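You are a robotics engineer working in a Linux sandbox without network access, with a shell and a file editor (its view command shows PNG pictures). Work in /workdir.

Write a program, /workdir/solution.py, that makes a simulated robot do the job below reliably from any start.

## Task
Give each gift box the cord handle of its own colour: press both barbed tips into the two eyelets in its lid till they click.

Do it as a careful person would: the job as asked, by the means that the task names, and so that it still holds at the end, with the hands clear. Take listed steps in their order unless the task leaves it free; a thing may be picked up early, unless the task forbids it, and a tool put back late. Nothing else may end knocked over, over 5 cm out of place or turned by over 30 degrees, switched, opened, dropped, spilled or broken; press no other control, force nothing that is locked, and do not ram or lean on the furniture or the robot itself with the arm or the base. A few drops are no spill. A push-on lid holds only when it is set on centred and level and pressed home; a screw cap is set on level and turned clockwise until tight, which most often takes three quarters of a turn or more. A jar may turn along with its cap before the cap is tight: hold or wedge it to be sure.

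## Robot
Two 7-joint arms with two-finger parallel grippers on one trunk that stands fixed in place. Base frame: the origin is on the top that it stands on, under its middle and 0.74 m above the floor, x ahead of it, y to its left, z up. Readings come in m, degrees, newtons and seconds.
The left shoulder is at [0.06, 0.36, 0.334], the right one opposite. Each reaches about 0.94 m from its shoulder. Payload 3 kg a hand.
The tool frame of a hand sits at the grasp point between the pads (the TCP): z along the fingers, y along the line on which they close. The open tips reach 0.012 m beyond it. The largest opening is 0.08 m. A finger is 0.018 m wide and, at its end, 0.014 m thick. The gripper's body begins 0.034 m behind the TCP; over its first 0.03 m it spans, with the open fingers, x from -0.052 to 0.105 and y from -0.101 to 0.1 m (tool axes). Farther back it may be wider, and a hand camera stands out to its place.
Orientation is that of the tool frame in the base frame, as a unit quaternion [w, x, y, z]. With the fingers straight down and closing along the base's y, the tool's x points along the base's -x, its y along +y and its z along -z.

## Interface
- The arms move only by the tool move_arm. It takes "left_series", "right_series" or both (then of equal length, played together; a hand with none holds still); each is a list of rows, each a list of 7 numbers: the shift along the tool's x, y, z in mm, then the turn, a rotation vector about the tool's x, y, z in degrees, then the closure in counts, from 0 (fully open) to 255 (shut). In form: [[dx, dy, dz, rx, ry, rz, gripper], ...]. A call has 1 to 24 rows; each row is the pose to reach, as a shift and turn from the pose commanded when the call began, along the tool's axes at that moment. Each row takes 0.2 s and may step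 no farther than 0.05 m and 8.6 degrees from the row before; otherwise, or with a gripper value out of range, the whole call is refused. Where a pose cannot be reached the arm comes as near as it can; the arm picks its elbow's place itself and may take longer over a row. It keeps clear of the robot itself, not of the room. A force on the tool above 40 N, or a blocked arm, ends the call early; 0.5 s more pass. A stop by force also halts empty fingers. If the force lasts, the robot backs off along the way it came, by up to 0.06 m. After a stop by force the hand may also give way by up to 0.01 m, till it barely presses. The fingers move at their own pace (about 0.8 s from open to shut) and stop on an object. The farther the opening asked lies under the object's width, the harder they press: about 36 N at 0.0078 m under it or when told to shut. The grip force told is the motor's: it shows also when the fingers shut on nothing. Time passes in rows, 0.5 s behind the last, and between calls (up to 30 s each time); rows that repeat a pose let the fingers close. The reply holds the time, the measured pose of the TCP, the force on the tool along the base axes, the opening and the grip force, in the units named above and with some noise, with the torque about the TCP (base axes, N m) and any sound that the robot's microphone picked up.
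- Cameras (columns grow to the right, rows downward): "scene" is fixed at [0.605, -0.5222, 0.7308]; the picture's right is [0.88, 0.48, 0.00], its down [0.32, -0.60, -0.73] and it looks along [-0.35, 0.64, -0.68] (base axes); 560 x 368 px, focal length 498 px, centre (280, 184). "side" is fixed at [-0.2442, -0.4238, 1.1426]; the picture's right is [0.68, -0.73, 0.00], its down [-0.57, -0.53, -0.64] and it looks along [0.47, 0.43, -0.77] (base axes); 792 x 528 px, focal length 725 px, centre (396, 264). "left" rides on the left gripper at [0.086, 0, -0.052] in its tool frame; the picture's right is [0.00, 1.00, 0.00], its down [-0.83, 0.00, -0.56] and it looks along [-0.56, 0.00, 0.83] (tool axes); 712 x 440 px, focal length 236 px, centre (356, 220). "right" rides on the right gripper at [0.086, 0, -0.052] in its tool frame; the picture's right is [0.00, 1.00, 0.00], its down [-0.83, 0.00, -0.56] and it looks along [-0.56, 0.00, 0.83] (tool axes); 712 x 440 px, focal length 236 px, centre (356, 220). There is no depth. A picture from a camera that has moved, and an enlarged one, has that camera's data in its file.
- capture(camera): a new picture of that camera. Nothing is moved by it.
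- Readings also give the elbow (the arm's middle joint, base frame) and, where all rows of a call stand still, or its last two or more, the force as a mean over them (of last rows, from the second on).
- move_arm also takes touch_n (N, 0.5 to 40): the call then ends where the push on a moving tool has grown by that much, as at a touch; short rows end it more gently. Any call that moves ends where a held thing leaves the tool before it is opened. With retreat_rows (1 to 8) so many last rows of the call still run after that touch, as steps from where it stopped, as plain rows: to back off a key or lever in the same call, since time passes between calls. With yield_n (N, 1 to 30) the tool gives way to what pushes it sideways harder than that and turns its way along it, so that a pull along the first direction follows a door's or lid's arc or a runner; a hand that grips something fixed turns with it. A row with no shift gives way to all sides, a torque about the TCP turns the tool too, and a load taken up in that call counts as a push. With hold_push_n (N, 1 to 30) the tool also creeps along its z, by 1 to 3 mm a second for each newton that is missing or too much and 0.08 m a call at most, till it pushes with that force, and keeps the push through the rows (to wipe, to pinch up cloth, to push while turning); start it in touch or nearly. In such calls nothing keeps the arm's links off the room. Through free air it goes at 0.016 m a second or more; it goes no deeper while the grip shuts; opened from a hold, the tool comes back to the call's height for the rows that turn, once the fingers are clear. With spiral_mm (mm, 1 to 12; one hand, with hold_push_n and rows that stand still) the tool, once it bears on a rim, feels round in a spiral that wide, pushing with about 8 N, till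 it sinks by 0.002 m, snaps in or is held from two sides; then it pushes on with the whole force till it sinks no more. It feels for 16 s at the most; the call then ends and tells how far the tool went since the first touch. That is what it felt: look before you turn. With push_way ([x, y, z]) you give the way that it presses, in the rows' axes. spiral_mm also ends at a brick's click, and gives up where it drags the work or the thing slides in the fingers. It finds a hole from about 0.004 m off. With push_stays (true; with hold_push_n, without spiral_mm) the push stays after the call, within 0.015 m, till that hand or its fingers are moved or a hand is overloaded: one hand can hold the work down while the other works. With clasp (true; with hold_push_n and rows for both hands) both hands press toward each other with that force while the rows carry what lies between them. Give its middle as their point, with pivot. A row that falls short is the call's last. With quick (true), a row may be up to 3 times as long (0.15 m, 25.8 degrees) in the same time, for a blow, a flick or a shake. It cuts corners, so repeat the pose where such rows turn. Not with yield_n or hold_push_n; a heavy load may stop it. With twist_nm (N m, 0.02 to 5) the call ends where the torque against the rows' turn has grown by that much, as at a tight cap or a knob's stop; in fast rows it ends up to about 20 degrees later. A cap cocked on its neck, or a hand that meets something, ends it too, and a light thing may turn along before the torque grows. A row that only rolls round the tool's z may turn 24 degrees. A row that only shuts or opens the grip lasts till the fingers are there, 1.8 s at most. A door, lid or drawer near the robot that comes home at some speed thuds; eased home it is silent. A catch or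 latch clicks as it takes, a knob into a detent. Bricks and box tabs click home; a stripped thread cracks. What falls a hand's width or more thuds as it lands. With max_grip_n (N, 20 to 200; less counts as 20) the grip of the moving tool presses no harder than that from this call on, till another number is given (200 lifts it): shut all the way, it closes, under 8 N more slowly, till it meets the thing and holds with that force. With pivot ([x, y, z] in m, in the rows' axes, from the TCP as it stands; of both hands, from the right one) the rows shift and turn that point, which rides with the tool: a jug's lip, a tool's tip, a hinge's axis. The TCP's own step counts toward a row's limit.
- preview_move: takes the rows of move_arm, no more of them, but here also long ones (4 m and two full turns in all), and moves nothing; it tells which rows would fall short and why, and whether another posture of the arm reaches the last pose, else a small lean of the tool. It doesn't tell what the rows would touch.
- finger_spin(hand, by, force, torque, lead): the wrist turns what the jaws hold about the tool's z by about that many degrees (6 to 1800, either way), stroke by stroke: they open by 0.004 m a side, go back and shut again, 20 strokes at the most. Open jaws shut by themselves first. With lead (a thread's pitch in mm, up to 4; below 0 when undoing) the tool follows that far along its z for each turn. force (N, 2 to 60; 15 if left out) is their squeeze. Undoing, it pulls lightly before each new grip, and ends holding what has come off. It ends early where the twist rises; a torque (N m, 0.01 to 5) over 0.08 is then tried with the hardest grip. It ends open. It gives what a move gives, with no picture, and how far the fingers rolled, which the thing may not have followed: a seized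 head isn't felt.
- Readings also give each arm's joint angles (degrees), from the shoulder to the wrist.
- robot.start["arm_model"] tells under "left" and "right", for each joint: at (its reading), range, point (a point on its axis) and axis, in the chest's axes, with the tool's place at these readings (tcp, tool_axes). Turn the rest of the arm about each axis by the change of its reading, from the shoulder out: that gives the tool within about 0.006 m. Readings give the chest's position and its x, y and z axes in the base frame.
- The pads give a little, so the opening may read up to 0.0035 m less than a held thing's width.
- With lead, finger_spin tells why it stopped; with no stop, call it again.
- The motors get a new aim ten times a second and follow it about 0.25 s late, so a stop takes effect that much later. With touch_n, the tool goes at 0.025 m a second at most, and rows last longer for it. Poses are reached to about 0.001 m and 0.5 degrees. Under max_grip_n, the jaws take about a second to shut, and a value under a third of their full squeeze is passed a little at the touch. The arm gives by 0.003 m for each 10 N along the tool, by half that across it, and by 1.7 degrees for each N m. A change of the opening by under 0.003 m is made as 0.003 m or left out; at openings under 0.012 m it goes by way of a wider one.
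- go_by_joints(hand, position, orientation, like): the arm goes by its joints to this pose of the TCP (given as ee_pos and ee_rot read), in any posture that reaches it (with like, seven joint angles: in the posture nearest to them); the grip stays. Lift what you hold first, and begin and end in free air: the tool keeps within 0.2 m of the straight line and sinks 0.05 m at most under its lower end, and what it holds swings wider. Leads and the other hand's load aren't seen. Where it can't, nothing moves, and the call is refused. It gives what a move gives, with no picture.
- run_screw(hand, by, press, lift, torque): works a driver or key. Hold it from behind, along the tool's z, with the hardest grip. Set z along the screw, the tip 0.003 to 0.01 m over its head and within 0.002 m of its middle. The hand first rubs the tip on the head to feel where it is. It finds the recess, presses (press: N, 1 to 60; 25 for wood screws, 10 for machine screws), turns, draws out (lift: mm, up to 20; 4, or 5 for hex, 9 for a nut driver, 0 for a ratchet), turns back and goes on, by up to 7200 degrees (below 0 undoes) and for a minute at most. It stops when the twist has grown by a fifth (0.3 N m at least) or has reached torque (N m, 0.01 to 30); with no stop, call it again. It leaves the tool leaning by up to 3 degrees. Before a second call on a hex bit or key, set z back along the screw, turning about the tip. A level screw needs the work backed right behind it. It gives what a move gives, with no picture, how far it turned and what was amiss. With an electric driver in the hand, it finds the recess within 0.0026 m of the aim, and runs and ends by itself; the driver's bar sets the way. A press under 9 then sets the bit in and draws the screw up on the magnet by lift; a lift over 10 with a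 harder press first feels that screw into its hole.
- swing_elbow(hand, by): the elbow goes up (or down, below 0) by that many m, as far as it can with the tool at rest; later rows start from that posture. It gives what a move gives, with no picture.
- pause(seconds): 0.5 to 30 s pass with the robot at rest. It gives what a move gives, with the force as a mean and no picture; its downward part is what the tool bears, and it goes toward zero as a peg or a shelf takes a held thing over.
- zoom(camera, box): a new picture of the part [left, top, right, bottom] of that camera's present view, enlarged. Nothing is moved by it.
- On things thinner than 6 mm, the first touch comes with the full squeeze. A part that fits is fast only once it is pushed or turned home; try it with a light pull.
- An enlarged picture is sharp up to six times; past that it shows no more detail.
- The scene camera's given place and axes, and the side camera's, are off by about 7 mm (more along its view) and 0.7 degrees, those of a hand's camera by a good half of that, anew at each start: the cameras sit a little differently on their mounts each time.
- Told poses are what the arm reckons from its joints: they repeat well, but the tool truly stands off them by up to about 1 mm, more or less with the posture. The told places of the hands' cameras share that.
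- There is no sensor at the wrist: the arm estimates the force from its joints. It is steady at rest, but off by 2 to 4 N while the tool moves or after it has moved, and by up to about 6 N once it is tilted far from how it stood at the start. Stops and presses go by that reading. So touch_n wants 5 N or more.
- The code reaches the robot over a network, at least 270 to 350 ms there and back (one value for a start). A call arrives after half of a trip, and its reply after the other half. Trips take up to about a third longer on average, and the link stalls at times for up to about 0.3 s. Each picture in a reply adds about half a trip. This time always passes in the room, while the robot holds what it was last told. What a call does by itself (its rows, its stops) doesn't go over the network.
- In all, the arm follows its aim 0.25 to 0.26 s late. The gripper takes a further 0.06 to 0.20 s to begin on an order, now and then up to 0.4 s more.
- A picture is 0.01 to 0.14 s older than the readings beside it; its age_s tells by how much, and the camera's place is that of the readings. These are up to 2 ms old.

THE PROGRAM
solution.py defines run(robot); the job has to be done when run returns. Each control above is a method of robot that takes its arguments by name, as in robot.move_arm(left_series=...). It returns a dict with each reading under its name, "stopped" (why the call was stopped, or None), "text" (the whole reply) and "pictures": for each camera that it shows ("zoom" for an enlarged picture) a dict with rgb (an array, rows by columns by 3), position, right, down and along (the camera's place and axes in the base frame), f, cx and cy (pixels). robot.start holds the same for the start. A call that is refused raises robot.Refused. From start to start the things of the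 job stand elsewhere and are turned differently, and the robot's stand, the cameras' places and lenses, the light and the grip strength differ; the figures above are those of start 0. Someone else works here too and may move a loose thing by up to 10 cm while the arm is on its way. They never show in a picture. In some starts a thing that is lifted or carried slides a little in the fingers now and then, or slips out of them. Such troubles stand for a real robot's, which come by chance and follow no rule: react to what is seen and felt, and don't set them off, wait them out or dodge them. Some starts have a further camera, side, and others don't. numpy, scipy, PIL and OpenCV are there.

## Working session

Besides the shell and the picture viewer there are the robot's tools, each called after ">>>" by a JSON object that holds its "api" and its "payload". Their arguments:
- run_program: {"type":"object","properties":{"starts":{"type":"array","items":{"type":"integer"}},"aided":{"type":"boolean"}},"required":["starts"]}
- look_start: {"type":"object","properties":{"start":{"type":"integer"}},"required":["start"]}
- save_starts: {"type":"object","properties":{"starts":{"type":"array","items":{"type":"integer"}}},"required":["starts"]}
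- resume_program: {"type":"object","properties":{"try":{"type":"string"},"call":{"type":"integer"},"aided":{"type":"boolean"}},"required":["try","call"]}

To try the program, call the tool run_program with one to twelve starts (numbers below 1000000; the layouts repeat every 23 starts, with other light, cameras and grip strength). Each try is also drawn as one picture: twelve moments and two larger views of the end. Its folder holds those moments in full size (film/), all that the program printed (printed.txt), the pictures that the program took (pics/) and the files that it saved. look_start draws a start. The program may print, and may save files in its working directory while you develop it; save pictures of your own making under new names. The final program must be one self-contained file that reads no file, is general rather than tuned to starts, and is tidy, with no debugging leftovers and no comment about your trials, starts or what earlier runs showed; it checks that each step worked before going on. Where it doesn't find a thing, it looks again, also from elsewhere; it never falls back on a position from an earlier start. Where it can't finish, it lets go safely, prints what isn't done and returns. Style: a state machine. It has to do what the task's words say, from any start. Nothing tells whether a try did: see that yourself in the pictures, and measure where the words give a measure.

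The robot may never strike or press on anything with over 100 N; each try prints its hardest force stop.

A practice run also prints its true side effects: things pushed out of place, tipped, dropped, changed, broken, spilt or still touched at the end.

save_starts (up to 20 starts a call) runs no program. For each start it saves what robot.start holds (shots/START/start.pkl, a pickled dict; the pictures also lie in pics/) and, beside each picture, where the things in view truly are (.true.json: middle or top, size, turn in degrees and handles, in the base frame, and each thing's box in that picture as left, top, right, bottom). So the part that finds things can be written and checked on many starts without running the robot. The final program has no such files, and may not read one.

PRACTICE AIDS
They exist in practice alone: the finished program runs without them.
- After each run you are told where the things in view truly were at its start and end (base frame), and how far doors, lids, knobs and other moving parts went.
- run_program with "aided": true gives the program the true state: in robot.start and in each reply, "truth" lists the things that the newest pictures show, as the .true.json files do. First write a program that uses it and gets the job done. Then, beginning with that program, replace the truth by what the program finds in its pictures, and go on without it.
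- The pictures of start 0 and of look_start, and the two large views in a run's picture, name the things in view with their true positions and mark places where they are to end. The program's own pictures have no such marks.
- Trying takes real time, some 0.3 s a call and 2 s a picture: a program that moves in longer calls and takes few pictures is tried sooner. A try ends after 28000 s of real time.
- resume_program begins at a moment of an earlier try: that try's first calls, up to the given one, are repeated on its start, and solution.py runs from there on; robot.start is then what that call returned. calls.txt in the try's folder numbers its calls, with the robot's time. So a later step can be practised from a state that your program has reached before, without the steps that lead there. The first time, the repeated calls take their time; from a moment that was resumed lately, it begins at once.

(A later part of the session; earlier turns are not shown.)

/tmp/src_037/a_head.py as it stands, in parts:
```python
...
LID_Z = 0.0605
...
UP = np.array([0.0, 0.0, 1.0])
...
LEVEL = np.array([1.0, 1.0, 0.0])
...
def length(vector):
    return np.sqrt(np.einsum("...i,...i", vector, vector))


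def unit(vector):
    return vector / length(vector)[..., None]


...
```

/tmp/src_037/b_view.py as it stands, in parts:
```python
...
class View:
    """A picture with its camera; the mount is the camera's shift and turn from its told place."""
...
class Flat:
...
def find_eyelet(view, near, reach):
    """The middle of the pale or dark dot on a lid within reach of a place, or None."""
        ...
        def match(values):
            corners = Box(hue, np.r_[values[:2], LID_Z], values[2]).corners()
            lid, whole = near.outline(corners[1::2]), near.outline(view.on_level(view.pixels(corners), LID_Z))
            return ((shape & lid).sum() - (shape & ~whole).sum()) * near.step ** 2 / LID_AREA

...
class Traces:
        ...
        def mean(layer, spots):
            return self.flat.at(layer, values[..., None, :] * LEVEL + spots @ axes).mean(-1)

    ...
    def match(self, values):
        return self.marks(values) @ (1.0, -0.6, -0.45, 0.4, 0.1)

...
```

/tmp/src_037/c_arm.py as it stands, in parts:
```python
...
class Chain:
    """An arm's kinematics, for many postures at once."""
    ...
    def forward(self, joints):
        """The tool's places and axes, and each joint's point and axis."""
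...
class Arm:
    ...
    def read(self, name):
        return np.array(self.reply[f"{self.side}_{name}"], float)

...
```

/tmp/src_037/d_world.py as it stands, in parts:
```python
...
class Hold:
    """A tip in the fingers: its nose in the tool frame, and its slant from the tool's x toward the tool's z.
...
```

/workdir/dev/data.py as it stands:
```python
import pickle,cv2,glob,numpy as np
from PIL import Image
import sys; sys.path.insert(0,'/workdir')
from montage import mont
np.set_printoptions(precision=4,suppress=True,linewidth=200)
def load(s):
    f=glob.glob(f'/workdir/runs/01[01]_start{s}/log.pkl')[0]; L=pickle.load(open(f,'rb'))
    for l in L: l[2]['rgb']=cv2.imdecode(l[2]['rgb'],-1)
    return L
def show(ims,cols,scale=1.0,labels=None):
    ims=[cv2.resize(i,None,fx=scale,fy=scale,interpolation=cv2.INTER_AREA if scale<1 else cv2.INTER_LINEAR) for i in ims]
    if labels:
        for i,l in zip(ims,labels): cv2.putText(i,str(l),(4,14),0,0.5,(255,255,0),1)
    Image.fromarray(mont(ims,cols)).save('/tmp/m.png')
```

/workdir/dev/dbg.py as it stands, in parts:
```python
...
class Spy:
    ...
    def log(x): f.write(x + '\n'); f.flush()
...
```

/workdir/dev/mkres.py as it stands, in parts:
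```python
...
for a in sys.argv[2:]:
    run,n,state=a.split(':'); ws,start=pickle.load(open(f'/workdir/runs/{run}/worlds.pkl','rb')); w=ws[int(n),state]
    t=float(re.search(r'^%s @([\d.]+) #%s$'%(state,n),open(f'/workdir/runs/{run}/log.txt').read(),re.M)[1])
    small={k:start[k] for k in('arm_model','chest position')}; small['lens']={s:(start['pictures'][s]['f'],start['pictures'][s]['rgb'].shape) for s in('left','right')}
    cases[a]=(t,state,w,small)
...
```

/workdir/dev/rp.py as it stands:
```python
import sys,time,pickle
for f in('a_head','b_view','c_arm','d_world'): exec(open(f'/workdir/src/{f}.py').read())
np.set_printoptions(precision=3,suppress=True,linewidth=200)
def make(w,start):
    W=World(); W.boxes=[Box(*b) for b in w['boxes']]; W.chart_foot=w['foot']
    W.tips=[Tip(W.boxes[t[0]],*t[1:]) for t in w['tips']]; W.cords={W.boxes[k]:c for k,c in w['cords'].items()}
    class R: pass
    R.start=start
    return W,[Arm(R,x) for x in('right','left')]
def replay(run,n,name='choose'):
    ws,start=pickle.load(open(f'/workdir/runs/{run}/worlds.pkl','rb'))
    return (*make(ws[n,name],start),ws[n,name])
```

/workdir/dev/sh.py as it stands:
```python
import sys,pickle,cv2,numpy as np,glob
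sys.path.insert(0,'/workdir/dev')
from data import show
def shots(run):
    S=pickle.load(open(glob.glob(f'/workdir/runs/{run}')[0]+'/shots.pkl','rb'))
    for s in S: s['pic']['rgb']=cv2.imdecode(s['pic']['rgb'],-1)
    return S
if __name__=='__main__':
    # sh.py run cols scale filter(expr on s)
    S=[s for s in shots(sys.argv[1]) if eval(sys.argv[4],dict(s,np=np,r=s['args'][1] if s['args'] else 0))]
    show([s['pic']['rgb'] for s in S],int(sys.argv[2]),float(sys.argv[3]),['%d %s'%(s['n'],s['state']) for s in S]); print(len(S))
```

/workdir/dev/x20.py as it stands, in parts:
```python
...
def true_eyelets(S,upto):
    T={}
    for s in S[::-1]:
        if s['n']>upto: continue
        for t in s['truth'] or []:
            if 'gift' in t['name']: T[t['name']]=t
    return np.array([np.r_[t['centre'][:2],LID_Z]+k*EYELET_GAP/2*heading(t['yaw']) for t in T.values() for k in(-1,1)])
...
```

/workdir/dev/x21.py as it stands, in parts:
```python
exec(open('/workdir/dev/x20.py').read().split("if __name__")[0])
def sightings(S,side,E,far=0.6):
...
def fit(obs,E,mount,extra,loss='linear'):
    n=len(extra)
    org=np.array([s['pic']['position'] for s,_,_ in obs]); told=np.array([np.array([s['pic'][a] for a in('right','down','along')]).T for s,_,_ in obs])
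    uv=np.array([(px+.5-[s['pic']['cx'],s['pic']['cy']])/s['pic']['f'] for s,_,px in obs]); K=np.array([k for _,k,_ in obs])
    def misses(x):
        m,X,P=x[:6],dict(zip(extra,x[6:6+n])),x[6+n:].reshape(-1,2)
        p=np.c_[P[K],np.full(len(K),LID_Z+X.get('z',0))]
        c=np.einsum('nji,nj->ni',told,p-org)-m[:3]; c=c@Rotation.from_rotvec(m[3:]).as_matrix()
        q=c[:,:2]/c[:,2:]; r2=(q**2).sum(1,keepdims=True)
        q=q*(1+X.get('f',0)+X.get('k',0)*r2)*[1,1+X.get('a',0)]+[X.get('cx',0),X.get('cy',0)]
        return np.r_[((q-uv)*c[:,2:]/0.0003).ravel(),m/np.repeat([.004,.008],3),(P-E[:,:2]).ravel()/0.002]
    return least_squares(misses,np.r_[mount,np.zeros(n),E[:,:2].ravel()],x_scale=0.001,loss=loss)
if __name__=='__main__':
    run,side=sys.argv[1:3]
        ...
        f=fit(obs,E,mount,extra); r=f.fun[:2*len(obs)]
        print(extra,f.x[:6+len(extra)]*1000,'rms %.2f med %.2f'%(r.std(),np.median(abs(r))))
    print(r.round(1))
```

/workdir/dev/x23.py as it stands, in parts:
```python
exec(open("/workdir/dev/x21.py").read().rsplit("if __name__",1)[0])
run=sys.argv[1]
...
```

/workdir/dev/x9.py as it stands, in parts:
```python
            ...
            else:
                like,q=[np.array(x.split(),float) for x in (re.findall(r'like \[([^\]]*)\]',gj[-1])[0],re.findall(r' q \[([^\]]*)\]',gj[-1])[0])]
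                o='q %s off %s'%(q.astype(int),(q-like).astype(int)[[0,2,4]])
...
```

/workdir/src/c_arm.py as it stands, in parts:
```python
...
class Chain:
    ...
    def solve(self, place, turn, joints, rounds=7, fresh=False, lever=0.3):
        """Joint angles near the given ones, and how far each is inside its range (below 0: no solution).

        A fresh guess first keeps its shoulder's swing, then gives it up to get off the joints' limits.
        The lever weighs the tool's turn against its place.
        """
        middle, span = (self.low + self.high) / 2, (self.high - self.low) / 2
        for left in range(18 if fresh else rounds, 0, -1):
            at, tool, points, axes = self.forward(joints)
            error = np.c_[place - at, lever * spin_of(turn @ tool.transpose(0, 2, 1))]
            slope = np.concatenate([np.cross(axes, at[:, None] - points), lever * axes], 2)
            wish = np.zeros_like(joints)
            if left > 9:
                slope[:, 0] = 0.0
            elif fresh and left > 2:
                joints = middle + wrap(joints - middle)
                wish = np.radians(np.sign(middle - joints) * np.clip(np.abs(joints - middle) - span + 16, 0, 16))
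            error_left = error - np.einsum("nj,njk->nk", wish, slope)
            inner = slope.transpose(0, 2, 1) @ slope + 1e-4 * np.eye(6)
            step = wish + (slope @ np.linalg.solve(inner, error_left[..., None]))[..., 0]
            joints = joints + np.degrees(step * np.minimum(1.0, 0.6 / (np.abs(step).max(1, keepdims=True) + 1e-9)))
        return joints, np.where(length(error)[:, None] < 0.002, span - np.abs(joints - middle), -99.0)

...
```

```bash
cd /workdir && cat > dev/x24.py <<'E'
exec(open("/workdir/dev/x21.py").read().rsplit("if __name__",1)[0])
def fit2(obs,E,mount,use,sig=0.002):
    org=np.array([s['pic']['position'] for s,_,_ in obs]); told=np.array([np.array([s['pic'][a] for a in('right','down','along')]).T for s,_,_ in obs])
    uv=np.array([(px+.5-[s['pic']['cx'],s['pic']['cy']])/s['pic']['f'] for s,_,px in obs]); K=np.array([k for _,k,_ in obs])
    def misses(x):
        m,w,t,P=x[:6],x[6:9]*use[0],x[9:12]*use[1],x[12:].reshape(-1,2)
        Rw=Rotation.from_rotvec(w).as_matrix(); p=np.c_[P[K],np.full(len(K),LID_Z)]
        c0=np.array([0.35,0,0.06])
        o=org+t+((org-c0)@Rw.T+c0-org)*use[2]
        c=np.einsum('nji,nj->ni',Rw@told,p-o)-m[:3]; c=c@Rotation.from_rotvec(m[3:]).as_matrix()
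        q=c[:,:2]/c[:,2:]
        return np.r_[((q-uv)*c[:,2:]/0.0003).ravel(),m/np.repeat([.004,.008],3),x[6:12]/0.02,(P-E[:,:2]).ravel()/sig]
    return least_squares(misses,np.r_[mount,np.zeros(6),E[:,:2].ravel()],x_scale=0.001,loss='soft_l1')
if __name__=='__main__':
  for run in sys.argv[1:]:
    S=shots(run); E=true_eyelets(S,9999)
    for side in('right','left'):
        mount,obs=sightings(S,side,E,0.9)
        for use in((0,0,0),(0,1,0),(1,1,0),(1,1,1)):
            f=fit2(obs,E,mount,use); r=f.fun[:2*len(obs)]
            print(run,side,use,(f.x[:12]*1000).round(1),'rms %.2f med %.2f'%(r.std(),np.median(abs(r))))
E
python dev/x24.py 038_start14 038_start15 034_start188
```

```text
038_start14 right (0, 0, 0) [-4.   3.6 -0.6  6.4 -1.6 12.1 -0.   0.  -0.  -0.  -0.  -0. ] rms 0.78 med 0.49
038_start14 right (0, 1, 0) [-4.   3.9 -1.   6.7 -1.6 12.1 -0.  -0.   0.   1.  -0.2 -0.5] rms 0.65 med 0.36
038_start14 right (1, 1, 0) [-4.   4.  -0.9  7.1 -1.8 12.1  0.3 -1.6  1.2  0.6 -0.4 -0.6] rms 0.36 med 0.24
038_start14 right (1, 1, 1) [-4.   3.9 -1.   6.6 -1.6 12.  -0.2 -2.6  1.   1.1 -0.3 -0.6] rms 0.64 med 0.37
038_start14 left (0, 0, 0) [ 3.5 -0.5 -1.7 -1.2  8.5  1.9 -0.  -0.   0.   0.   0.  -0. ] rms 4.05 med 1.05
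038_start14 left (0, 1, 0) [ 3.6 -1.4  0.5 -1.1  7.8  3.2 -0.  -0.   0.   0.8  1.9  2.5] rms 3.44 med 1.40
038_start14 left (1, 1, 0) [  0.9  -2.5   3.3  -0.9  24.6  -5.1  -8.6  -3.3 -22.5   0.1   4.4   3.7] rms 2.00 med 0.45
038_start14 left (1, 1, 1) [ 3.9 -1.4  0.3 -1.2  7.6  3.2 -0.4 36.2  6.1  1.3  1.8  3.9] rms 3.57 med 1.12
038_start15 right (0, 0, 0) [-0.2 -0.2  6.5  1.4 -0.4  2.1  0.   0.   0.   0.  -0.   0. ] rms 5.86 med 0.49
038_start15 right (0, 1, 0) [-0.3 -0.1  5.8  1.2 -0.2  2.3  0.   0.   0.   0.6 -0.1 -1. ] rms 5.81 med 0.37
038_start15 right (1, 1, 0) [-0.2  0.   5.8  1.7 -0.1  1.6  0.5 -0.2 -1.1  0.5 -0.2 -1. ] rms 5.85 med 0.26
038_start15 right (1, 1, 1) [-0.3 -0.1  5.7  1.1 -0.2  2.3  0.   9.7 -0.   0.6 -0.1 -0.2] rms 5.81 med 0.34
038_start15 left (0, 0, 0) [ 1.1  2.6  2.6  1.5 -0.7 -6.1  0.  -0.   0.   0.   0.  -0. ] rms 1.14 med 0.45
038_start15 left (0, 1, 0) [ 1.2  2.   3.3  0.9 -0.9 -5.2 -0.   0.  -0.   1.4  0.7  1.1] rms 0.68 med 0.40
038_start15 left (1, 1, 0) [ 0.9  2.1  3.4  1.3 -0.5 -4.7 -0.8 -0.4  0.3  1.3  1.   1.1] rms 0.62 med 0.32
038_start15 left (1, 1, 1) [ 1.1  2.   3.3  0.9 -0.9 -5.2  0.3  0.1 -0.8  1.4  0.7  1.1] rms 0.67 med 0.41
034_start188 right (0, 0, 0) [-2.8 -3.5  0.4 -6.5  1.6 -1.3 -0.  -0.   0.  -0.  -0.  -0. ] rms 0.80 med 0.32
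034_start188 right (0, 1, 0) [-2.8 -2.6 -0.2 -5.2  1.4 -2.8 -0.  -0.   0.   0.2  0.3 -1.1] rms 0.41 med 0.26
034_start188 right (1, 1, 0) [-2.9 -2.4 -0.3 -4.3  2.2 -4.  -1.1 -0.8 -0.8 -0.1  0.6 -1.2] rms 0.28 med 0.18
034_start188 right (1, 1, 1) [-2.8 -2.7 -0.1 -5.4  1.4 -2.3 -1.3 -2.5  1.   0.1  0.3 -1.3] rms 0.36 med 0.20
034_start188 left (0, 0, 0) [ -2.4  -0.2   4.1 -10.    4.1   3.2  -0.   -0.    0.    0.    0.    0. ] rms 4.45 med 0.84
034_start188 left (0, 1, 0) [ -2.4  -0.6   4.9 -10.1   4.4   1.8  -0.   -0.    0.   -1.1   1.2   1.3] rms 4.28 med 0.53
034_start188 left (1, 1, 0) [-1.3 -0.1  4.2 -8.1  2.8 -1.4  2.4 -2.4 -4.7 -1.6  0.5  0.9] rms 4.31 med 0.42
034_start188 left (1, 1, 1) [ -2.5  -0.7   4.8 -10.4   4.5   2.5  -2.5  -1.8  -1.8  -1.    1.6   1.1] rms 4.22 med 0.61
```

```bash
cd /workdir && cat > dev/x25.py <<'E'
exec(open("/workdir/dev/x21.py").read().rsplit("if __name__",1)[0])
import re
def joints_at(run):
    q={'r':None,'l':None}; out={}
    for l in open(f'/workdir/runs/{run}/log.txt'):
        m=re.match(r'\s+#(\d+) [\d.]+ (\w+) (\w)',l)
        if not m: continue
        k=re.search(r' q \[([^\]]*)\]',l)
        if k: q[m[3]]=np.array(k[1].split(),float)
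        out[int(m[1])]=dict(q)
    return out
def chains(run):
    start=pickle.load(open(f'/workdir/runs/{run}/worlds.pkl','rb'))[1]
    return {s:Chain(start['arm_model'][s],np.array(start['chest position'])) for s in('right','left')}
def fit3(obs,E,mount,chain,Q,side,sq=0.01,st=0.002,sig=0.002):
    org=np.array([s['pic']['position'] for s,_,_ in obs]); told=np.array([np.array([s['pic'][a] for a in('right','down','along')]).T for s,_,_ in obs])
    uv=np.array([(px+.5-[s['pic']['cx'],s['pic']['cy']])/s['pic']['f'] for s,_,px in obs]); K=np.array([k for _,k,_ in obs])
    _,_,pts,ax=chain.forward(np.array([Q[s['n']][side[0]] for s,_,_ in obs]))
    Jv=np.cross(ax,org[:,None]-pts)
    def misses(x):
        m,dq,t,P=x[:6],x[6:13],x[13:16],x[16:].reshape(-1,2)
        p=np.c_[P[K],np.full(len(K),LID_Z)]
        Rw=Rotation.from_rotvec(np.einsum('j,njk->nk',dq,ax)).as_matrix(); o=org+t+np.einsum('j,njk->nk',dq,Jv)
        c=np.einsum('nji,nj->ni',Rw@told,p-o)-m[:3]; c=c@Rotation.from_rotvec(m[3:]).as_matrix()
        q=c[:,:2]/c[:,2:]
        return np.r_[((q-uv)*c[:,2:]/0.0003).ravel(),m/np.repeat([.004,.008],3),dq/sq,t/st,(P-E[:,:2]).ravel()/sig]
    return least_squares(misses,np.r_[mount,np.zeros(10),E[:,:2].ravel()],x_scale=0.001,loss='soft_l1')
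if __name__=='__main__':
  for run in sys.argv[1:]:
    S=shots(run); E=true_eyelets(S,9999); Q=joints_at(run); C=chains(run)
    for side in('right','left'):
        mount,obs=sightings(S,side,E,0.9)
        for st in(1e-6,0.002):
            f=fit3(obs,E,mount,C[side],Q,side,st=st); r=f.fun[:2*len(obs)]; x=(f.x*1000).round(1)
            print(run,side,x[:6],x[6:13],x[13:16],'rms %.2f med %.2f'%(r.std(),np.median(abs(r))))
E
python dev/x25.py 038_start14 038_start15 034_start188 034_start187 034_start170
```

```text
038_start14 right [-4.5  3.8 -0.7  6.9  1.7  8.1] [-0.7 -0.1 -0.6  0.3 -0.7 -0.5  4.9] [ 0.  0. -0.] rms 0.53 med 0.33
038_start14 right [-4.4  3.9 -0.8  6.9  1.1  9. ] [ 0.1 -0.2 -0.6  0.3 -0.6 -0.3  3.9] [ 0.5 -0.1 -0.2] rms 0.52 med 0.36
038_start14 left [ 3.7 -2.6 -1.1 -8.1  5.1 -4.8] [-1.7  4.7 -0.5 -6.7 -5.6  9.6  2. ] [0. 0. 0.] rms 0.44 med 0.26
038_start14 left [ 3.8 -2.5 -0.5 -7.   4.3 -3.1] [-1.2  4.7 -0.  -4.6 -5.8  8.4  3.9] [ 0.8 -0.2  1.1] rms 0.38 med 0.24
038_start15 right [-0.4 -0.1  6.2  1.7 -0.4  2.5] [-2.6  1.2  1.8 -0.3  0.6 -0.5 -0.9] [ 0.  0. -0.] rms 5.87 med 0.32
038_start15 right [-0.4 -0.1  5.8  1.3 -0.2  2.4] [-1.7  0.7  1.2 -0.8  0.5 -0.  -0.6] [ 0.2 -0.2 -0.8] rms 5.84 med 0.27
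038_start15 left [ 1.4  2.1  3.4  1.1 -4.   0.5] [-1.1 -2.4 -1.6  0.9  0.1  0.3  7. ] [ 0. -0.  0.] rms 0.65 med 0.35
038_start15 left [ 0.9  1.9  3.6  1.  -1.2 -3. ] [-0.4 -0.8 -1.2  0.8  0.3 -0.2  2. ] [1.1 0.1 1.1] rms 0.34 med 0.16
034_start188 right [-2.6 -2.6  0.1 -4.3  0.2 -1.7] [-0.6  0.9  1.2  0.8 -0.3 -0.9 -1.5] [ 0.  0. -0.] rms 0.37 med 0.24
034_start188 right [-2.7 -2.5 -0.1 -4.4  0.9 -2.6] [-0.2  0.6  0.8  0.5 -0.3 -0.5 -0.5] [ 0.4  0.3 -0.6] rms 0.34 med 0.22
034_start188 left [-2.1  0.1  3.5 -8.6  4.9 -1.7] [ 0.6 -1.9  0.7  0.5 -2.4  1.1 -4. ] [-0.  0.  0.] rms 4.42 med 0.28
034_start188 left [-1.7 -0.2  4.  -8.6  2.3  2.6] [ 0.4 -1.8  0.7  0.9 -2.5  0.1  1. ] [-0.9  0.9  0.8] rms 4.38 med 0.24
034_start187 right [-2.  -0.8 -2.7 -1.8  0.   2.5] [-2.  -1.4 -0.3  1.7 -0.5 -2.1 -0.7] [-0. -0. -0.] rms 0.52 med 0.28
034_start187 right [-1.8 -0.7 -2.7 -2.  -0.3  1.4] [-2.9 -2.  -0.5  1.3 -0.4 -1.8 -0.2] [-1.   0.  -0.6] rms 0.46 med 0.28
034_start187 left [-1.4  0.6  2.1 -1.  -8.8 -3.2] [-0.3 -0.8  0.3 -0.1 -1.8 -0.8 -0.5] [ 0. -0.  0.] rms 2.51 med 0.34
034_start187 left [ -1.1   0.3   2.5  -0.9 -11.    0.2] [ 0.9 -0.9  0.3  0.6 -1.9 -1.6  3.6] [ 1.6 -0.4  0.7] rms 2.48 med 0.24
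034_start170 right [-1.   2.1  4.2  5.9 -4.3  4.4] [-0.2  0.4  0.9  1.5  0.1 -0.5 -3.2] [ 0.  0. -0.] rms 0.38 med 0.24
034_start170 right [-1.2  2.3  3.8  6.  -3.4  2.6] [-0.1  0.   0.7  0.6  0.1  0.1 -1.8] [ 0.2  0.3 -0.9] rms 0.28 med 0.18
034_start170 left [-1.6  5.5  7.5  1.6 -2.8 -1.1] [ 3.3 -0.6 -1.7 -0.2  0.1  0.3 -2.1] [ 0. -0.  0.] rms 0.41 med 0.24
034_start170 left [-1.7  5.3  7.8  1.5 -2.2 -2. ] [ 2.2 -0.4 -1.2  0.4  0.   0.  -2.8] [ 0.  -0.7  0.6] rms 0.35 med 0.21
```

```bash
cd /workdir && ls runs | cut -d_ -f1 | uniq -c | tr '\n' ' '; for r in 029 030 031 032 033 034 036 038; do echo -n "$r: "; cat runs/${r}_*/printed.txt 2>/dev/null | grep -oE "[lk]u?b?m+P[a-zA-Z]" | sort | uniq -c | tr '\n' ' '; echo; done; python - <<'E'
import sys; sys.path.insert(0,'/workdir/dev')
from sh import shots
S=shots('038_start14')
for s in S:
    if s['n'] in (62,124): print(s['n'],s['truth'],s['args'])
E
```

```text
      1 002       1 003       1 004       1 005       1 006       1 007       1 008       1 009       2 010      10 011       2 012       8 013       2 014       2 015       4 016       1 017       6 018       1 019      12 020      12 021      12 022      12 023      12 024       4 025       4 026      12 027      12 028      12 029       1 030       1 031       1 032       1 033      12 034       6 035       6 036      11 037       3 038 029:       7 lumPX      64 lumPo 
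030:       1 lubmPo 
031:       1 lubmPo 
032:       2 lubmPo       1 lumPo 
033:       1 lubmPX       1 lubmPo       1 lumPo 
034:       2 lubmPX      34 lubmPo       2 lumPX      34 lumPo 
036:       2 lubmPX      16 lubmPo       2 lumPX      16 lumPo 
038:       1 lubmPk       8 lubmPo       9 lumPo 
62 [{'name': 'purple cord handle', 'centre': [0.215, 0.026, 0.003], 'corners': [[0.177, 0.017, 0.002], [0.251, -0.024, 0.007], [0.276, 0.031, 0.007], [0.197, 0.06, 0.002]], 'top_z': 0.007}, {'name': 'purple cord tip', 'centre': [0.291, 0.024, 0.007], 'size': [0.013, 0.013, 0.036], 'yaw': -115.0, 'tilt': 90, 'foot_top_z': [0.0, 0.013]}, {'name': 'purple cord tip', 'centre': [0.266, -0.031, 0.007], 'size': [0.013, 0.013, 0.036], 'yaw': -115.0, 'tilt': 90, 'foot_top_z': [0.0, 0.013]}, {'name': 'pink cord handle', 'centre': [0.161, -0.075, 0.003], 'corners': [[0.123, -0.075, 0.002], [0.186, -0.13, 0.007], [0.222, -0.082, 0.007], [0.15, -0.038, 0.002]], 'top_z': 0.007}, {'name': 'pink cord tip', 'centre': [0.235, -0.092, 0.007], 'size': [0.013, 0.013, 0.036], 'yaw': -126.0, 'tilt': 90, 'foot_top_z': [0.0, 0.013]}, {'name': 'pink cord tip', 'centre': [0.2, -0.14, 0.007], 'size': [0.013, 0.013, 0.036], 'yaw': -126.0, 'tilt': 90, 'foot_top_z': [0.0, 0.013]}, {'name': 'green cord handle', 'centre': [0.323, -0.169, 0.039], 'corners': [[0.301, -0.144, 0.038], [0.355, -0.236, 0.007], [0.355, -0.236, 0.007], [0.345, -0.148, 0.104]], 'top_z': 0.106}, {'name': 'green cord tip', 'centre': [0.358, -0.252, 0.007], 'size': [0.013, 0.013, 0.036], 'yaw': 10.0, 'tilt': 90, 'foot_top_z': [-0.001, 0.014]}, {'name': 'green cord tip', 'centre': [0.351, -0.155, 0.084], 'size': [0.013, 0.013, 0.036], 'yaw': -142.0, 'tilt': 1, 'foot_top_z': [0.066, 0.102]}, {'name': 'green gift box', 'centre': [0.347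, -0.12, 0.03], 'size': [0.12, 0.075, 0.06], 'yaw': -83.0, 'tilt': 0, 'foot_top_z': [0.0, 0.06]}, {'name': 'pink gift box', 'centre': [0.408, 0.079, 0.03], 'size': [0.12, 0.075, 0.06], 'yaw': -105.0, 'tilt': 0, 'foot_top_z': [0.0, 0.06]}, {'name': 'green webbing roll', 'centre': [0.575, -0.38, 0.013], 'size': [0.124, 0.121, 0.025], 'yaw': -90.0, 'tilt': 0, 'foot_top_z': [0.0, 0.025]}, {'name': 'handle chart', 'centre': [0.567, 0.075, 0.113], 'size': [0.42, 0.17, 0.225], 'yaw': -88.0, 'tilt': 0, 'foot_top_z': [0.0, 0.225]}, {'name': 'purple gift box', 'centre': [0.382, 0.265, 0.03], 'size': [0.12, 0.075, 0.06], 'yaw': -93.0, 'tilt': 0, 'foot_top_z': [0.0, 0.06]}] (array([ 0.3505, -0.1553,  0.0835]), 0.028)
124 [{'name': 'purple cord handle', 'centre': [0.215, 0.026, 0.003], 'corners': [[0.177, 0.017, 0.002], [0.251, -0.024, 0.007], [0.276, 0.031, 0.007], [0.197, 0.06, 0.002]], 'top_z': 0.007}, {'name': 'purple cord tip', 'centre': [0.291, 0.024, 0.007], 'size': [0.013, 0.013, 0.036], 'yaw': -115.0, 'tilt': 90, 'foot_top_z': [0.0, 0.013]}, {'name': 'purple cord tip', 'centre': [0.266, -0.031, 0.007], 'size': [0.013, 0.013, 0.036], 'yaw': -115.0, 'tilt': 90, 'foot_top_z': [0.0, 0.013]}, {'name': 'pink cord handle', 'centre': [0.161, -0.075, 0.003], 'corners': [[0.123, -0.075, 0.002], [0.186, -0.13, 0.007], [0.222, -0.082, 0.007], [0.15, -0.038, 0.002]], 'top_z': 0.007}, {'name': 'pink cord tip', 'centre': [0.235, -0.092, 0.007], 'size': [0.013, 0.013, 0.036], 'yaw': -126.0, 'tilt': 90, 'foot_top_z': [0.0, 0.013]}, {'name': 'pink cord tip', 'centre': [0.2, -0.14, 0.007], 'size': [0.013, 0.013, 0.036], 'yaw': -126.0, 'tilt': 90, 'foot_top_z': [0.0, 0.013]}, {'name': 'green cord handle', 'centre': [0.355, -0.116, 0.078], 'corners': [[0.335, -0.082, 0.108], [0.351, -0.156, 0.083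], [0.379, -0.133, 0.062], [0.353, -0.082, 0.1]], 'top_z': 0.111}, {'name': 'green cord tip', 'centre': [0.336, -0.082, 0.086], 'size': [0.013, 0.013, 0.036], 'yaw': 171.0, 'tilt': 1, 'foot_top_z': [0.068, 0.104]}, {'name': 'green cord tip', 'centre': [0.351, -0.156, 0.066], 'size': [0.013, 0.013, 0.036], 'yaw': -142.0, 'tilt': 0, 'foot_top_z': [0.048, 0.084]}, {'name': 'green gift box', 'centre': [0.347, -0.12, 0.03], 'size': [0.12, 0.075, 0.06], 'yaw': -83.0, 'tilt': 0, 'foot_top_z': [0.0, 0.06]}, {'name': 'pink gift box', 'centre': [0.408, 0.079, 0.03], 'size': [0.12, 0.075, 0.06], 'yaw': -105.0, 'tilt': 0, 'foot_top_z': [0.0, 0.06]}, {'name': 'handle chart', 'centre': [0.567, 0.075, 0.113], 'size': [0.42, 0.17, 0.225], 'yaw': -88.0, 'tilt': 0, 'foot_top_z': [0.0, 0.225]}, {'name': 'purple gift box', 'centre': [0.382, 0.265, 0.03], 'size': [0.12, 0.075, 0.06], 'yaw': -93.0, 'tilt': 0, 'foot_top_z': [0.0, 0.06]}, {'name': 'green webbing roll', 'centre': [0.575, -0.38, 0.013], 'size': [0.124, 0.121, 0.025], 'yaw': -90.0, 'tilt': 0, 'foot_top_z': [0.0, 0.025]}] (array([ 0.3312, -0.0801,  0.0829]), 0.028)
```

```bash
cd /workdir && cat > dev/x26.py <<'E'
exec(open("/workdir/dev/x20.py").read().rsplit("if __name__",1)[0])
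import glob,os
D=[]
for d in sorted(sum([glob.glob(f'/workdir/runs/{p}*') for p in sys.argv[1:]],[])):
    run=d.split('/')[-1]
    if not os.path.exists(d+'/shots.pkl'): continue
    S=shots(run)
    if not S[0]['truth']: continue
    off={}
    for side in('right','left'):
        T=[s for s in S if s['side']==side]
        if T: off[side]=np.median([np.array(s['pic']['position'])-s['place']-s['turn']@np.array([.08635,0,-.052]) for s in T],0)
    for i,s in enumerate(S):
        if not(s['state']=='line_up' and s['args'] and abs(s['args'][1]-0.02)<1e-6): continue
        p=[x for x in S[:i] if x['state'] in('locate_eyelet','look_again') and x['args'] and x['args'][1] in(0.06,0.03)][-1]
        j=i+1
        while j<len(S) and S[j]['state'] in('brush','aim'): j+=1
        if j==len(S) or S[j-1]['state']!='aim': continue
        a=S[j-1]; hold=S[j]['hold']
        g=max(k for k in range(i) if S[k]['state']=='grasp')
        chain=[x for x in S[g:j] if x['args'] and abs(x['args'][1]-0.028)<1e-6]
        E=true_eyelets(S,a['n']); e=E[length(E-s['args'][0]).argmin()]
        tips=[np.array(t['centre']) for t in a['truth'] if 'cord tip' in t['name']]
        if not tips: continue
        t=min(tips,key=lambda t:length(t-a['args'][0]))
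        if length(t-a['args'][0])>0.012: continue
        D.append(dict(run=run,first=p,second=s,aim=a,hold=hold,chain=chain,e=e,t=t,off=off[s['side']]))
pickle.dump(D,open('/tmp/presses.pkl','wb')); print(len(D))
E
python dev/x26.py 028 029 034 036 038
```

```text
229
```

```bash
cd /workdir && cat > dev/x27.py <<'E'
exec(open('/workdir/dev/rp.py').read())
D=pickle.load(open('/tmp/presses.pkl','rb'))
def meet(v1,p1,v2,p2):
    a,b=unit(p1-v1.origin),unit(p2-v2.origin)
    s=np.linalg.lstsq(np.c_[a,-b],v2.origin-v1.origin,rcond=None)[0]
    return v1.origin+a*s[0],v2.origin+b*s[1],np.degrees(np.arccos(a@b))
rows=[]
for d in D:
    v1,v2=(View(d[k]['pic'],d[k]['mount']) for k in('first','second'))
    e0=d['second']['args'][0]; a=d['aim']
    p1=find_eyelet(v1,e0,0.004); p2=find_eyelet(v2,e0,0.02)
    if p1 is None or p2 is None: print('none',d['run'],d['second']['n'],p1 is None,p2 is None); continue
    q1,q2,ang=meet(v1,p1,v2,p2)
    h=Hold(*d['hold']); mid=a['place']+a['turn']@h.middle
    side=unit(a['turn'][:,1]*LEVEL); ahead=np.cross(side,UP); F=np.array([ahead,side,UP])
    e1=e0+side*(side@(p2-e0)) if length(p2-e0)<0.004 else e0
    err=lambda e:F@((mid-e)-(d['t']-d['e']))*1000
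    el=lambda v:np.degrees(np.arcsin(unit(v.origin-e0)[2]))
    rows.append(np.r_[err(e1),err(q2),length(q1-q2)*1000,(q2[2]-LID_Z)*1000,el(v1),el(v2),ang,F@(mid-d['t'])*1000,F@(e1-d['e'])*1000,F@(q2-d['e'])*1000,F@d['off']*1000])
    r=rows[-1]
    if max(abs(r[0]),abs(r[3]))>1.7 or r[6]>0.6: print(d['run'],d['second']['n'],r.round(1))
R=np.array(rows); np.save('/tmp/R.npy',R)
print('mean',R.mean(0).round(2)); print('sd  ',R.std(0).round(2)); print('mad ',(1.48*np.median(abs(R-np.median(R,0)),0)).round(2))
print(np.percentile(R[:,8:11],[0,5,50,95,100],axis=0).round(0))
E
python dev/x27.py
```

```text
028_start138 263 [-1.7 -0.2  0.5 -0.7 -0.2 -0.1  0.8  0.6 41.3 10.8 32.4 -0.3  0.2  0.5  1.4  0.3  0.   0.4  0.4  0.6  0.2 -0.4  0.9]
028_start139 69 [-1.7 -0.3 -0.9 -1.8 -0.3 -0.4  0.2 -0.5 53.4 14.8 63.2 -0.5  0.1 -0.9  1.2  0.4  0.   1.3  0.3 -0.5  1.4  0.6 -0.9]
028_start139 237 [ 0.8 -0.3 -0.3  0.5 -0.2  0.4  0.6 -0.8 42.5 11.4 37.6 -1.3 -0.7 -0.3 -2.2 -0.4  0.  -1.8 -0.5 -0.8 -1.3 -0.9 -0.9]
none 028_start140 55 False True
028_start142 142 [-1.8 -0.6 -0.  -2.8 -0.6  1.4  0.2 -1.4 46.6 21.9 35.1  0.1  0.6 -0.   1.9  1.3  0.   2.9  1.2 -1.4  0.5  1.3 -0.8]
028_start143 56 [ 0.2 -0.3 -0.   0.7 -0.3  0.   1.5 -0.  49.  12.2 40.2 -1.5  0.2 -0.  -1.7  0.5  0.  -2.3  0.5 -0.  -1.1  0.7 -0.8]
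028_start143 158 [-0.4 -0.  -0.7 -1.  -0.1 -0.   1.  -0.7 45.6 15.5 29.9 -0.1 -0.9 -0.7  0.2 -0.8  0.   0.9 -0.8 -0.7  0.4 -1.2 -0.8]
028_start143 211 [ 1.8 -0.   1.   2.7 -0.   0.4  0.   0.6 37.  16.2 21.  -0.1 -0.3  1.  -2.  -0.3  0.  -2.8 -0.3  0.6 -1.1 -0.6 -0.8]
028_start145 54 [ 1.7 -0.4  0.7  2.3 -0.4  0.3  0.3  0.4 42.4 13.5 33.6  0.4 -1.4  0.7 -1.3 -1.   0.  -1.9 -0.9  0.4 -0.7 -1.2 -0.8]
028_start145 152 [ 3.5 -0.9  0.5  4.   0.1 -0.7  1.3  1.2 43.  10.  39.4  1.2 -0.3  0.5 -2.2  0.6  0.  -2.7 -0.3  1.2  0.3 -0.2  0.8]
028_start145 236 [-1.7  0.2 -0.5 -1.9  0.2 -0.3  0.2 -0.3 49.3 19.7 29.7 -1.5 -1.2 -0.5  0.2 -1.3  0.   0.4 -1.4 -0.3 -1.3 -0.4 -0.8]
none 028_start145 277 False True
none 028_start146 114 False True
028_start147 95 [-0.4  0.9  0.4 -0.3  0.9  0.4  1.   0.1 39.4 17.9 21.5 -0.2  0.1  0.4  0.2 -0.9  0.   0.  -0.9  0.1 -0.4  0.1  0.6]
none 028_start147 188 False True
028_start149 204 [ 2.1 -0.4 -0.1  1.7 -0.4  0.1  0.1 -0.3 33.6 10.8 22.7 -0.4  1.6 -0.1 -2.4  2.   0.  -2.   2.  -0.3 -0.3  1.2 -0.7]
028_start149 290 [ 3.2 -1.1 -0.5  2.8 -1.2 -0.2  0.1 -0.3 33.8 11.3 22.4  0.5  0.3 -0.5 -2.7  1.4  0.  -2.2  1.5 -0.3 -0.5  1.1 -0.7]
029_start121 111 [ 2.7  0.7 -0.1  3.3  0.7 -0.6  0.3  0.5 37.9 17.6 20.4 -0.5  1.7 -0.1 -3.2  1.   0.  -3.8  1.   0.5 -0.6 -0.1  0.9]
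029_start121 164 [-0.7  0.4 -0.3 -0.7  0.4  0.4  1.1 -0.7 54.3 16.7 46.1  2.2 -0.1 -0.3  2.9 -0.5  0.   2.8 -0.5 -0.7  1.5  0.4 -0.9]
029_start161 209 [-2.1  0.1  0.5 -1.8  0.1  0.2  0.   0.3 35.7 11.3 24.6  0.   0.9  0.5  2.2  0.8  0.   1.8  0.9  0.3  0.5 -0.   0.8]
029_start161 265 [-1.2 -0.4  0.6 -0.9 -0.4  0.5  0.9  0.  41.1 10.6 32.   2.1 -0.2  0.6  3.3  0.2  0.   3.   0.3  0.   0.4 -0.3  0.8]
029_start162 252 [-0.9  0.5 -0.4 -1.1  0.5  0.2  0.6 -0.5 43.1 13.1 36.   0.4  1.6 -0.4  1.3  1.   0.   1.5  1.1 -0.5  0.7  1.2 -1. ]
none 029_start163 55 False True
029_start164 54 [-1.7  0.   0.6 -1.7  0.1  0.3  0.2  0.3 52.   8.6 67.4  0.2 -0.9  0.6  1.9 -0.9  0.   1.8 -1.   0.3  0.1 -1.1 -0.6]
029_start164 107 [ 4.3  0.3 -1.3  2.7  0.1 -0.1  0.1 -1.2 37.  14.9 21.7  2.   0.6 -1.3 -2.2  0.4  0.  -0.7  0.5 -1.2  0.1  1.1 -0.6]
029_start164 236 [ 2.3  0.1  0.   2.9  0.2 -0.5  0.9  0.5 50.3 10.8 41.3  0.8  2.   0.  -1.5  1.9  0.  -2.1  1.8  0.5 -0.1  1.1 -0.6]
029_start165 112 [-0.2  1.   0.3  0.6  0.8 -0.3  1.2  0.6 35.8 10.8 25.3  1.1 -0.8  0.3  1.4 -1.7  0.   0.5 -1.6  0.6  0.4  0.1  0.9]
029_start165 153 [ 2.4  0.5  0.   2.8  0.4 -0.5  0.2  0.5 50.4  8.4 43.6  1.5  0.5  0.  -0.9 -0.   0.  -1.3  0.1  0.5  0.4 -0.2  0.9]
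029_start165 287 [-1.8 -0.2 -0.7 -2.5 -0.2  0.3  0.2 -1.  57.1 17.4 39.4 -2.6 -0.2 -0.7 -0.8 -0.1  0.  -0.2 -0.1 -1.  -1.5  0.1 -0.8]
029_start166 56 [-0.2  0.3  0.  -0.3  0.3  0.6  1.  -0.6 48.7 11.  40.7 -2.7 -0.   0.  -2.5 -0.4  0.  -2.4 -0.3 -0.6 -1.1 -0.3 -0.6]
029_start166 159 [-2.8 -0.7  0.3 -2.6 -0.7  0.5  1.4 -0.2 46.9 17.  30.4 -1.  -2.   0.3  1.8 -1.3  0.   1.6 -1.3 -0.2  0.7 -1.  -0.6]
029_start166 366 [-0.4 -0.6 -0.3 -1.  -0.6  0.5  0.7 -0.9 55.5 22.3 33.  -2.7 -0.6 -0.3 -2.3  0.   0.  -1.8  0.  -0.9 -1.2 -0.1 -0.6]
029_start167 54 [-3.1  0.1  0.4 -3.3  0.1  0.7  0.2 -0.3 57.5 17.9 39.5 -0.9 -0.3  0.4  2.1 -0.4  0.   2.4 -0.4 -0.3  1.3 -0.2 -0.7]
029_start167 274 [-0.6  0.5  0.2 -0.4  0.5  0.4  0.8 -0.3 54.5 17.7 60.5 -1.4 -1.5  0.2 -0.8 -2.   0.  -1.  -2.  -0.3 -0.4  0.4  0.8]
029_start168 54 [ 2.1 -0.6 -0.2  1.6 -0.6 -0.3  1.2  0.2 44.  15.3 35.5  0.4 -0.7 -0.2 -1.7 -0.1  0.  -1.2 -0.1  0.2  0.1 -1.  -0.6]
none 029_start169 113 False True
029_start169 245 [-1.1  0.3  0.2 -1.7  0.3  0.5  0.6 -0.3 42.1 14.2 29.3  0.1 -0.8  0.2  1.2 -1.1 -0.   1.8 -1.1 -0.3  0.1 -0.5  0.7]
034_start170 96 [-0.4  1.2  0.5 -0.2  1.2  0.3  0.9  0.2 40.2 17.2 23.1  0.5 -0.2  0.5  1.  -1.4  0.   0.7 -1.4  0.2  0.  -0.5  0.8]
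034_start170 141 [-0.6 -0.6 -0.2 -0.1 -0.6 -0.3  0.6  0.1 47.9 17.5 47.6 -0.  -0.2 -0.2  0.5  0.3  0.   0.   0.3  0.1 -0.4 -0.3  0.8]
none 034_start170 181 False True
034_start170 226 [ 0.3  0.7  0.7 -0.   0.7  1.2  0.6 -0.5 49.3 19.3 29.9 -0.1  1.7  0.7 -0.4  1.   0.  -0.1  1.  -0.5 -0.7  1.3 -1. ]
034_start171 111 [ 1.1  1.5 -0.7 -0.2  1.7  0.3  1.5 -1.  37.2 11.8 25.1 -0.1  0.6 -0.7 -1.2 -0.9  0.   0.1 -1.1 -1.   1.2  1.  -0.9]
034_start171 159 [ 0.7 -0.9  0.   0.6 -0.9 -0.3  0.7  0.3 54.2 17.6 60.3  1.  -0.1  0.   0.3  0.8  0.   0.4  0.8  0.3 -0.6  0.2  0.9]
034_start172 56 [ 2.2 -0.2 -0.1  1.8 -0.2  0.2  0.9 -0.2 58.1 18.5 50.1  1.1  0.1 -0.1 -1.1  0.2  0.  -0.7  0.2 -0.2 -0.1  0.1 -0.1]
034_start172 98 [ 1.5 -0.   0.1  1.6 -0.1  0.   0.9  0.1 44.5 14.  30.6  0.6  0.6  0.1 -1.   0.6  0.  -1.1  0.7  0.1 -0.1  0.1 -0.1]
034_start184 261 [-0.   0.2  0.3 -0.2  0.1  0.7  0.6 -0.4 41.6 12.  31.7  1.3  0.8  0.3  1.3  0.6  0.   1.4  0.7 -0.4  0.   0.4  0.6]
034_start185 156 [ 0.9 -0.3  0.2 -0.1 -0.2  0.7  0.7 -0.5 42.1  8.1 40.  -0.   1.1  0.2 -0.9  1.4  0.   0.   1.3 -0.5 -0.3  1.  -0.7]
none 034_start186 158 False True
034_start187 54 [-1.3  1.3  0.1 -1.2  0.5  0.9  1.2 -0.8 52.6 11.9 65.1  1.   2.   0.1  2.3  0.7  0.   2.2  1.5 -0.8  0.5  1.1 -0.7]
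034_start187 140 [ 0.7 -0.  -0.3  0.4 -0.1  0.3  0.6 -0.6 50.4 11.5 40.  -0.7 -0.7 -0.3 -1.4 -0.7  0.  -1.1 -0.6 -0.6 -0.5 -1.1 -0.7]
none 034_start187 227 False True
034_start188 265 [-1.4 -0.1 -0.4 -2.7 -0.1  1.   1.4 -1.4 52.  16.5 35.8  0.4  1.1 -0.4  1.8  1.1  0.   3.1  1.2 -1.4  1.3  0.6 -0.8]
034_start189 57 [-0.1  0.8  0.2  0.2  0.8  0.4  1.3 -0.2 48.8 11.  41.4 -0.8  1.8  0.2 -0.7  1.   0.  -1.   1.  -0.2 -0.8  1.1 -0.8]
none 034_start192 111 False True
034_start192 210 [ 0.4 -0.3  0.4  0.4 -0.3  0.2  0.8  0.3 41.3 10.1 33.1  0.6 -0.4  0.4  0.2 -0.1  0.   0.2 -0.1  0.3 -0.1  0.3  0.7]
034_start211 152 [ 1.5 -0.1  0.8  2.  -0.1  0.2  0.2  0.6 50.7 11.9 40.1  0.2 -0.2  0.8 -1.3 -0.1  0.  -1.8 -0.1  0.6 -0.5 -0.2  1. ]
034_start211 254 [-1.8 -0.2 -0.5 -2.  -0.3 -0.2  0.3 -0.3 56.1 15.3 40.8 -0.4  0.4 -0.5  1.4  0.7  0.   1.6  0.7 -0.3  1.4  0.8 -1. ]
036_start191 179 [-2.9 -0.4 -0.6 -4.2 -0.1  0.9  0.3 -1.4 47.5 14.2 32.8  0.  -0.4 -0.6  2.9  0.1  0.   4.3 -0.3 -1.4  1.4  0.5 -0.7]
036_start209 62 [ 1.4 -0.7  1.   1.7 -0.7  0.6  0.3  0.4 50.2 10.5 61.6  2.2 -1.3  1.   0.8 -0.5  0.   0.5 -0.5  0.4  1.3 -0.7 -0.9]
none 036_start209 165 False True
036_start209 366 [-2.1 -0.9  0.1 -1.4 -0.9 -0.4  0.1  0.6 41.7 23.  18.8 -0.5 -1.2  0.1  1.5 -0.2  0.   0.9 -0.3  0.6  0.2 -0.5  0.8]
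036_start210 122 [ 3.1  0.1  0.   2.9  0.1  0.2  0.1 -0.2 38.5 16.6 21.9 -0.9  0.1  0.  -4.  -0.   0.  -3.7 -0.1 -0.2 -0.9  0.7 -0.7]
036_start210 218 [ 2.8 -0.8 -0.3  2.4 -0.8 -0.1  0.1 -0.3 39.6 18.7 20.9 -0.6 -0.7 -0.3 -3.3  0.1  0.  -3.   0.1 -0.3 -1.   0.5 -0.7]
036_start212 197 [-0.4 -1.2  0.3 -0.1 -1.2  0.3  0.7  0.  49.  12.1 40.4 -1.8  0.6  0.3 -1.5  1.8  0.  -1.7  1.8  0.  -0.9  0.6 -0.6]
036_start212 340 [-0.8 -0.5  0.3  0.  -0.5 -0.1  1.4  0.5 50.  15.8 37.  -0.3  0.3  0.3  0.5  0.8  0.  -0.4  0.7  0.5 -0.2  0.3  0.7]
038_start14 120 [  7.2   0.9  -2.9   2.7   0.2   0.5   0.8  -3.3  36.6   9.6  25.7  -5.2  -1.2  -2.9 -12.3  -2.1   0.   -7.9  -1.4  -3.3  -0.3  -0.9  -0.5]
038_start14 136 [ 2.1  0.4  0.5  3.1  0.3 -0.   0.4 -3.1 28.3 10.3 18.2 -5.1 -1.  -3.2 -7.2 -1.5 -3.7 -8.2 -1.4 -3.1 -0.4 -0.9 -0.5]
038_start15 305 [-0.1  0.5 -0.   0.2  0.5 -0.3  1.2  0.3 43.9  9.6 34.4  0.3  0.1 -0.   0.4 -0.4  0.   0.2 -0.4  0.3  0.4  0.3  0.9]
038_start18 58 [ 0.3 -0.3 -0.3 -0.1 -0.3  0.1  0.9 -0.4 44.2 10.5 33.6  0.6  1.9 -0.3  0.2  2.2  0.   0.7  2.2 -0.4 -0.2  1.5 -0.9]
mean [ 0.11 -0.03  0.01  0.03 -0.03  0.12  0.35 -0.12 43.32 14.23 33.25 -0.07 -0.01 -0.   -0.18  0.02 -0.02 -0.1   0.03 -0.12  0.04 -0.02 -0.2 ]
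sd   [ 1.22  0.56  0.49  1.18  0.55  0.41  0.32  0.54  7.02  3.37 12.33  1.09  0.96  0.53  1.67  0.96  0.25  1.56  0.96  0.54  0.72  0.79  0.86]
mad  [ 1.    0.55  0.44  0.97  0.54  0.41  0.21  0.42  8.84  4.1  12.94  0.82  0.99  0.44  1.37  0.98  0.    1.21  0.95  0.42  0.63  0.73  0.39]
[[28.  3. 16.]
 [34.  9. 20.]
 [43. 15. 31.]
 [55. 19. 60.]
 [59. 24. 67.]]
```

```bash
cd /workdir && python - <<'E'
import numpy as np
np.set_printoptions(precision=2,suppress=True,linewidth=200)
R=np.load('/tmp/R.npy')[:]; R=R[np.abs(R[:,14])<6]
for name,c in(('plane',0),('tri',3),('tip',11),('eye plane',14),('eye tri',17)):
    A=np.c_[R[:,20],R[:,22],np.ones(len(R))]
    x=np.linalg.lstsq(A,R[:,c],rcond=None)[0]; print(name,x,R[:,c].std().round(2),(R[:,c]-A@x).std().round(2))
print('lateral',np.polyfit(R[:,21],R[:,15],1),np.polyfit(R[:,21],R[:,12],1))
print('z tri',np.polyfit(R[:,22],R[:,19],1),'z tip',np.polyfit(R[:,22],R[:,13],1))
print('mix',[( w,((1-w)*R[:,0]+w*R[:,3]).std().round(2)) for w in(0,.5,1)])
E
```

```text
plane [-0.44 -0.18  0.05] 1.11 1.06
tri [-0.5   0.02  0.03] 1.15 1.09
tip [0.77 0.33 0.01] 0.98 0.78
eye plane [ 1.21  0.51 -0.04] 1.38 1.02
eye tri [ 1.27  0.31 -0.02] 1.37 1.0
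lateral [0.91 0.06] [0.94 0.02]
z tri [ 0.23 -0.05] z tip [0.15 0.05]
mix [(0, np.float64(1.11)), (0.5, np.float64(1.11)), (1, np.float64(1.15))]
```

```bash
cd /workdir && ls runs/037_start14 | head; sed -n 105,215p runs/037_start14/calls.txt | cut -c1-150
```

```text
calls.txt
film
film.png
pics
printed.txt
solution.py
105 205.5 s move_arm
106 205.9 s zoom
107 209.8 s move_arm
108 210.1 s zoom
109 211.0 s zoom
110 211.5 s capture
111 215.2 s go_by_joints
112 217.6 s go_by_joints
113 217.9 s preview_move
114 218.3 s zoom
115 219.1 s zoom
116 219.6 s capture
117 220.2 s zoom
118 221.7 s move_arm
119 223.2 s move_arm
120 224.7 s move_arm
121 225.1 s zoom
122 225.9 s zoom
123 230.6 s move_arm
124 230.9 s zoom
125 232.5 s move_arm
126 232.8 s zoom
127 234.6 s move_arm
128 235.9 s move_arm
129 237.1 s move_arm
130 238.4 s move_arm
131 239.7 s move_arm
132 241.3 s move_arm
133 241.6 s zoom
134 243.3 s move_arm
135 244.8 s move_arm
136 246.3 s move_arm
137 246.7 s zoom
138 247.5 s zoom
139 252.2 s move_arm
140 252.6 s zoom
141 256.3 s move_arm
142 256.7 s zoom
143 257.6 s zoom
144 258.1 s capture
145 260.0 s go_by_joints
146 260.4 s preview_move
147 260.7 s zoom
148 261.6 s zoom
149 262.1 s capture
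150 262.8 s zoom
151 264.4 s move_arm
152 265.9 s move_arm
153 267.1 s move_arm
154 267.5 s zoom
155 270.3 s zoom
156 275.0 s move_arm
157 275.3 s zoom
158 278.8 s move_arm
159 279.1 s zoom
160 280.9 s move_arm
161 282.2 s move_arm
162 283.4 s move_arm
163 284.7 s move_arm
164 285.9 s move_arm
165 287.2 s move_arm
166 288.8 s move_arm
167 289.2 s zoom
168 290.8 s move_arm
169 292.3 s move_arm
170 293.7 s move_arm
171 294.1 s zoom
172 294.9 s zoom
173 299.6 s move_arm
174 300.0 s zoom
175 303.7 s move_arm
176 304.1 s zoom
177 305.0 s zoom
178 305.5 s capture
179 307.4 s go_by_joints
180 307.7 s preview_move
181 308.1 s zoom
182 308.9 s zoom
183 309.5 s capture
184 310.1 s zoom
185 311.6 s move_arm
186 313.0 s move_arm
187 314.5 s move_arm
188 314.8 s zoom
189 315.7 s zoom
190 320.4 s move_arm
191 320.7 s zoom
192 322.3 s move_arm
193 322.6 s zoom
194 324.4 s move_arm
195 325.6 s move_arm
196 326.9 s move_arm
197 328.1 s move_arm
198 329.4 s move_arm
199 330.6 s move_arm
200 332.3 s move_arm
201 332.6 s zoom
202 334.3 s move_arm
203 335.8 s move_arm
204 337.4 s move_arm
205 337.7 s zoom
206 338.6 s zoom
207 343.3 s move_arm
208 343.7 s zoom
209 347.5 s move_arm
210 347.8 s zoom
211 348.7 s zoom
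212 349.2 s capture
213 351.1 s go_by_joints
214 351.4 s preview_move
215 351.8 s zoom
```

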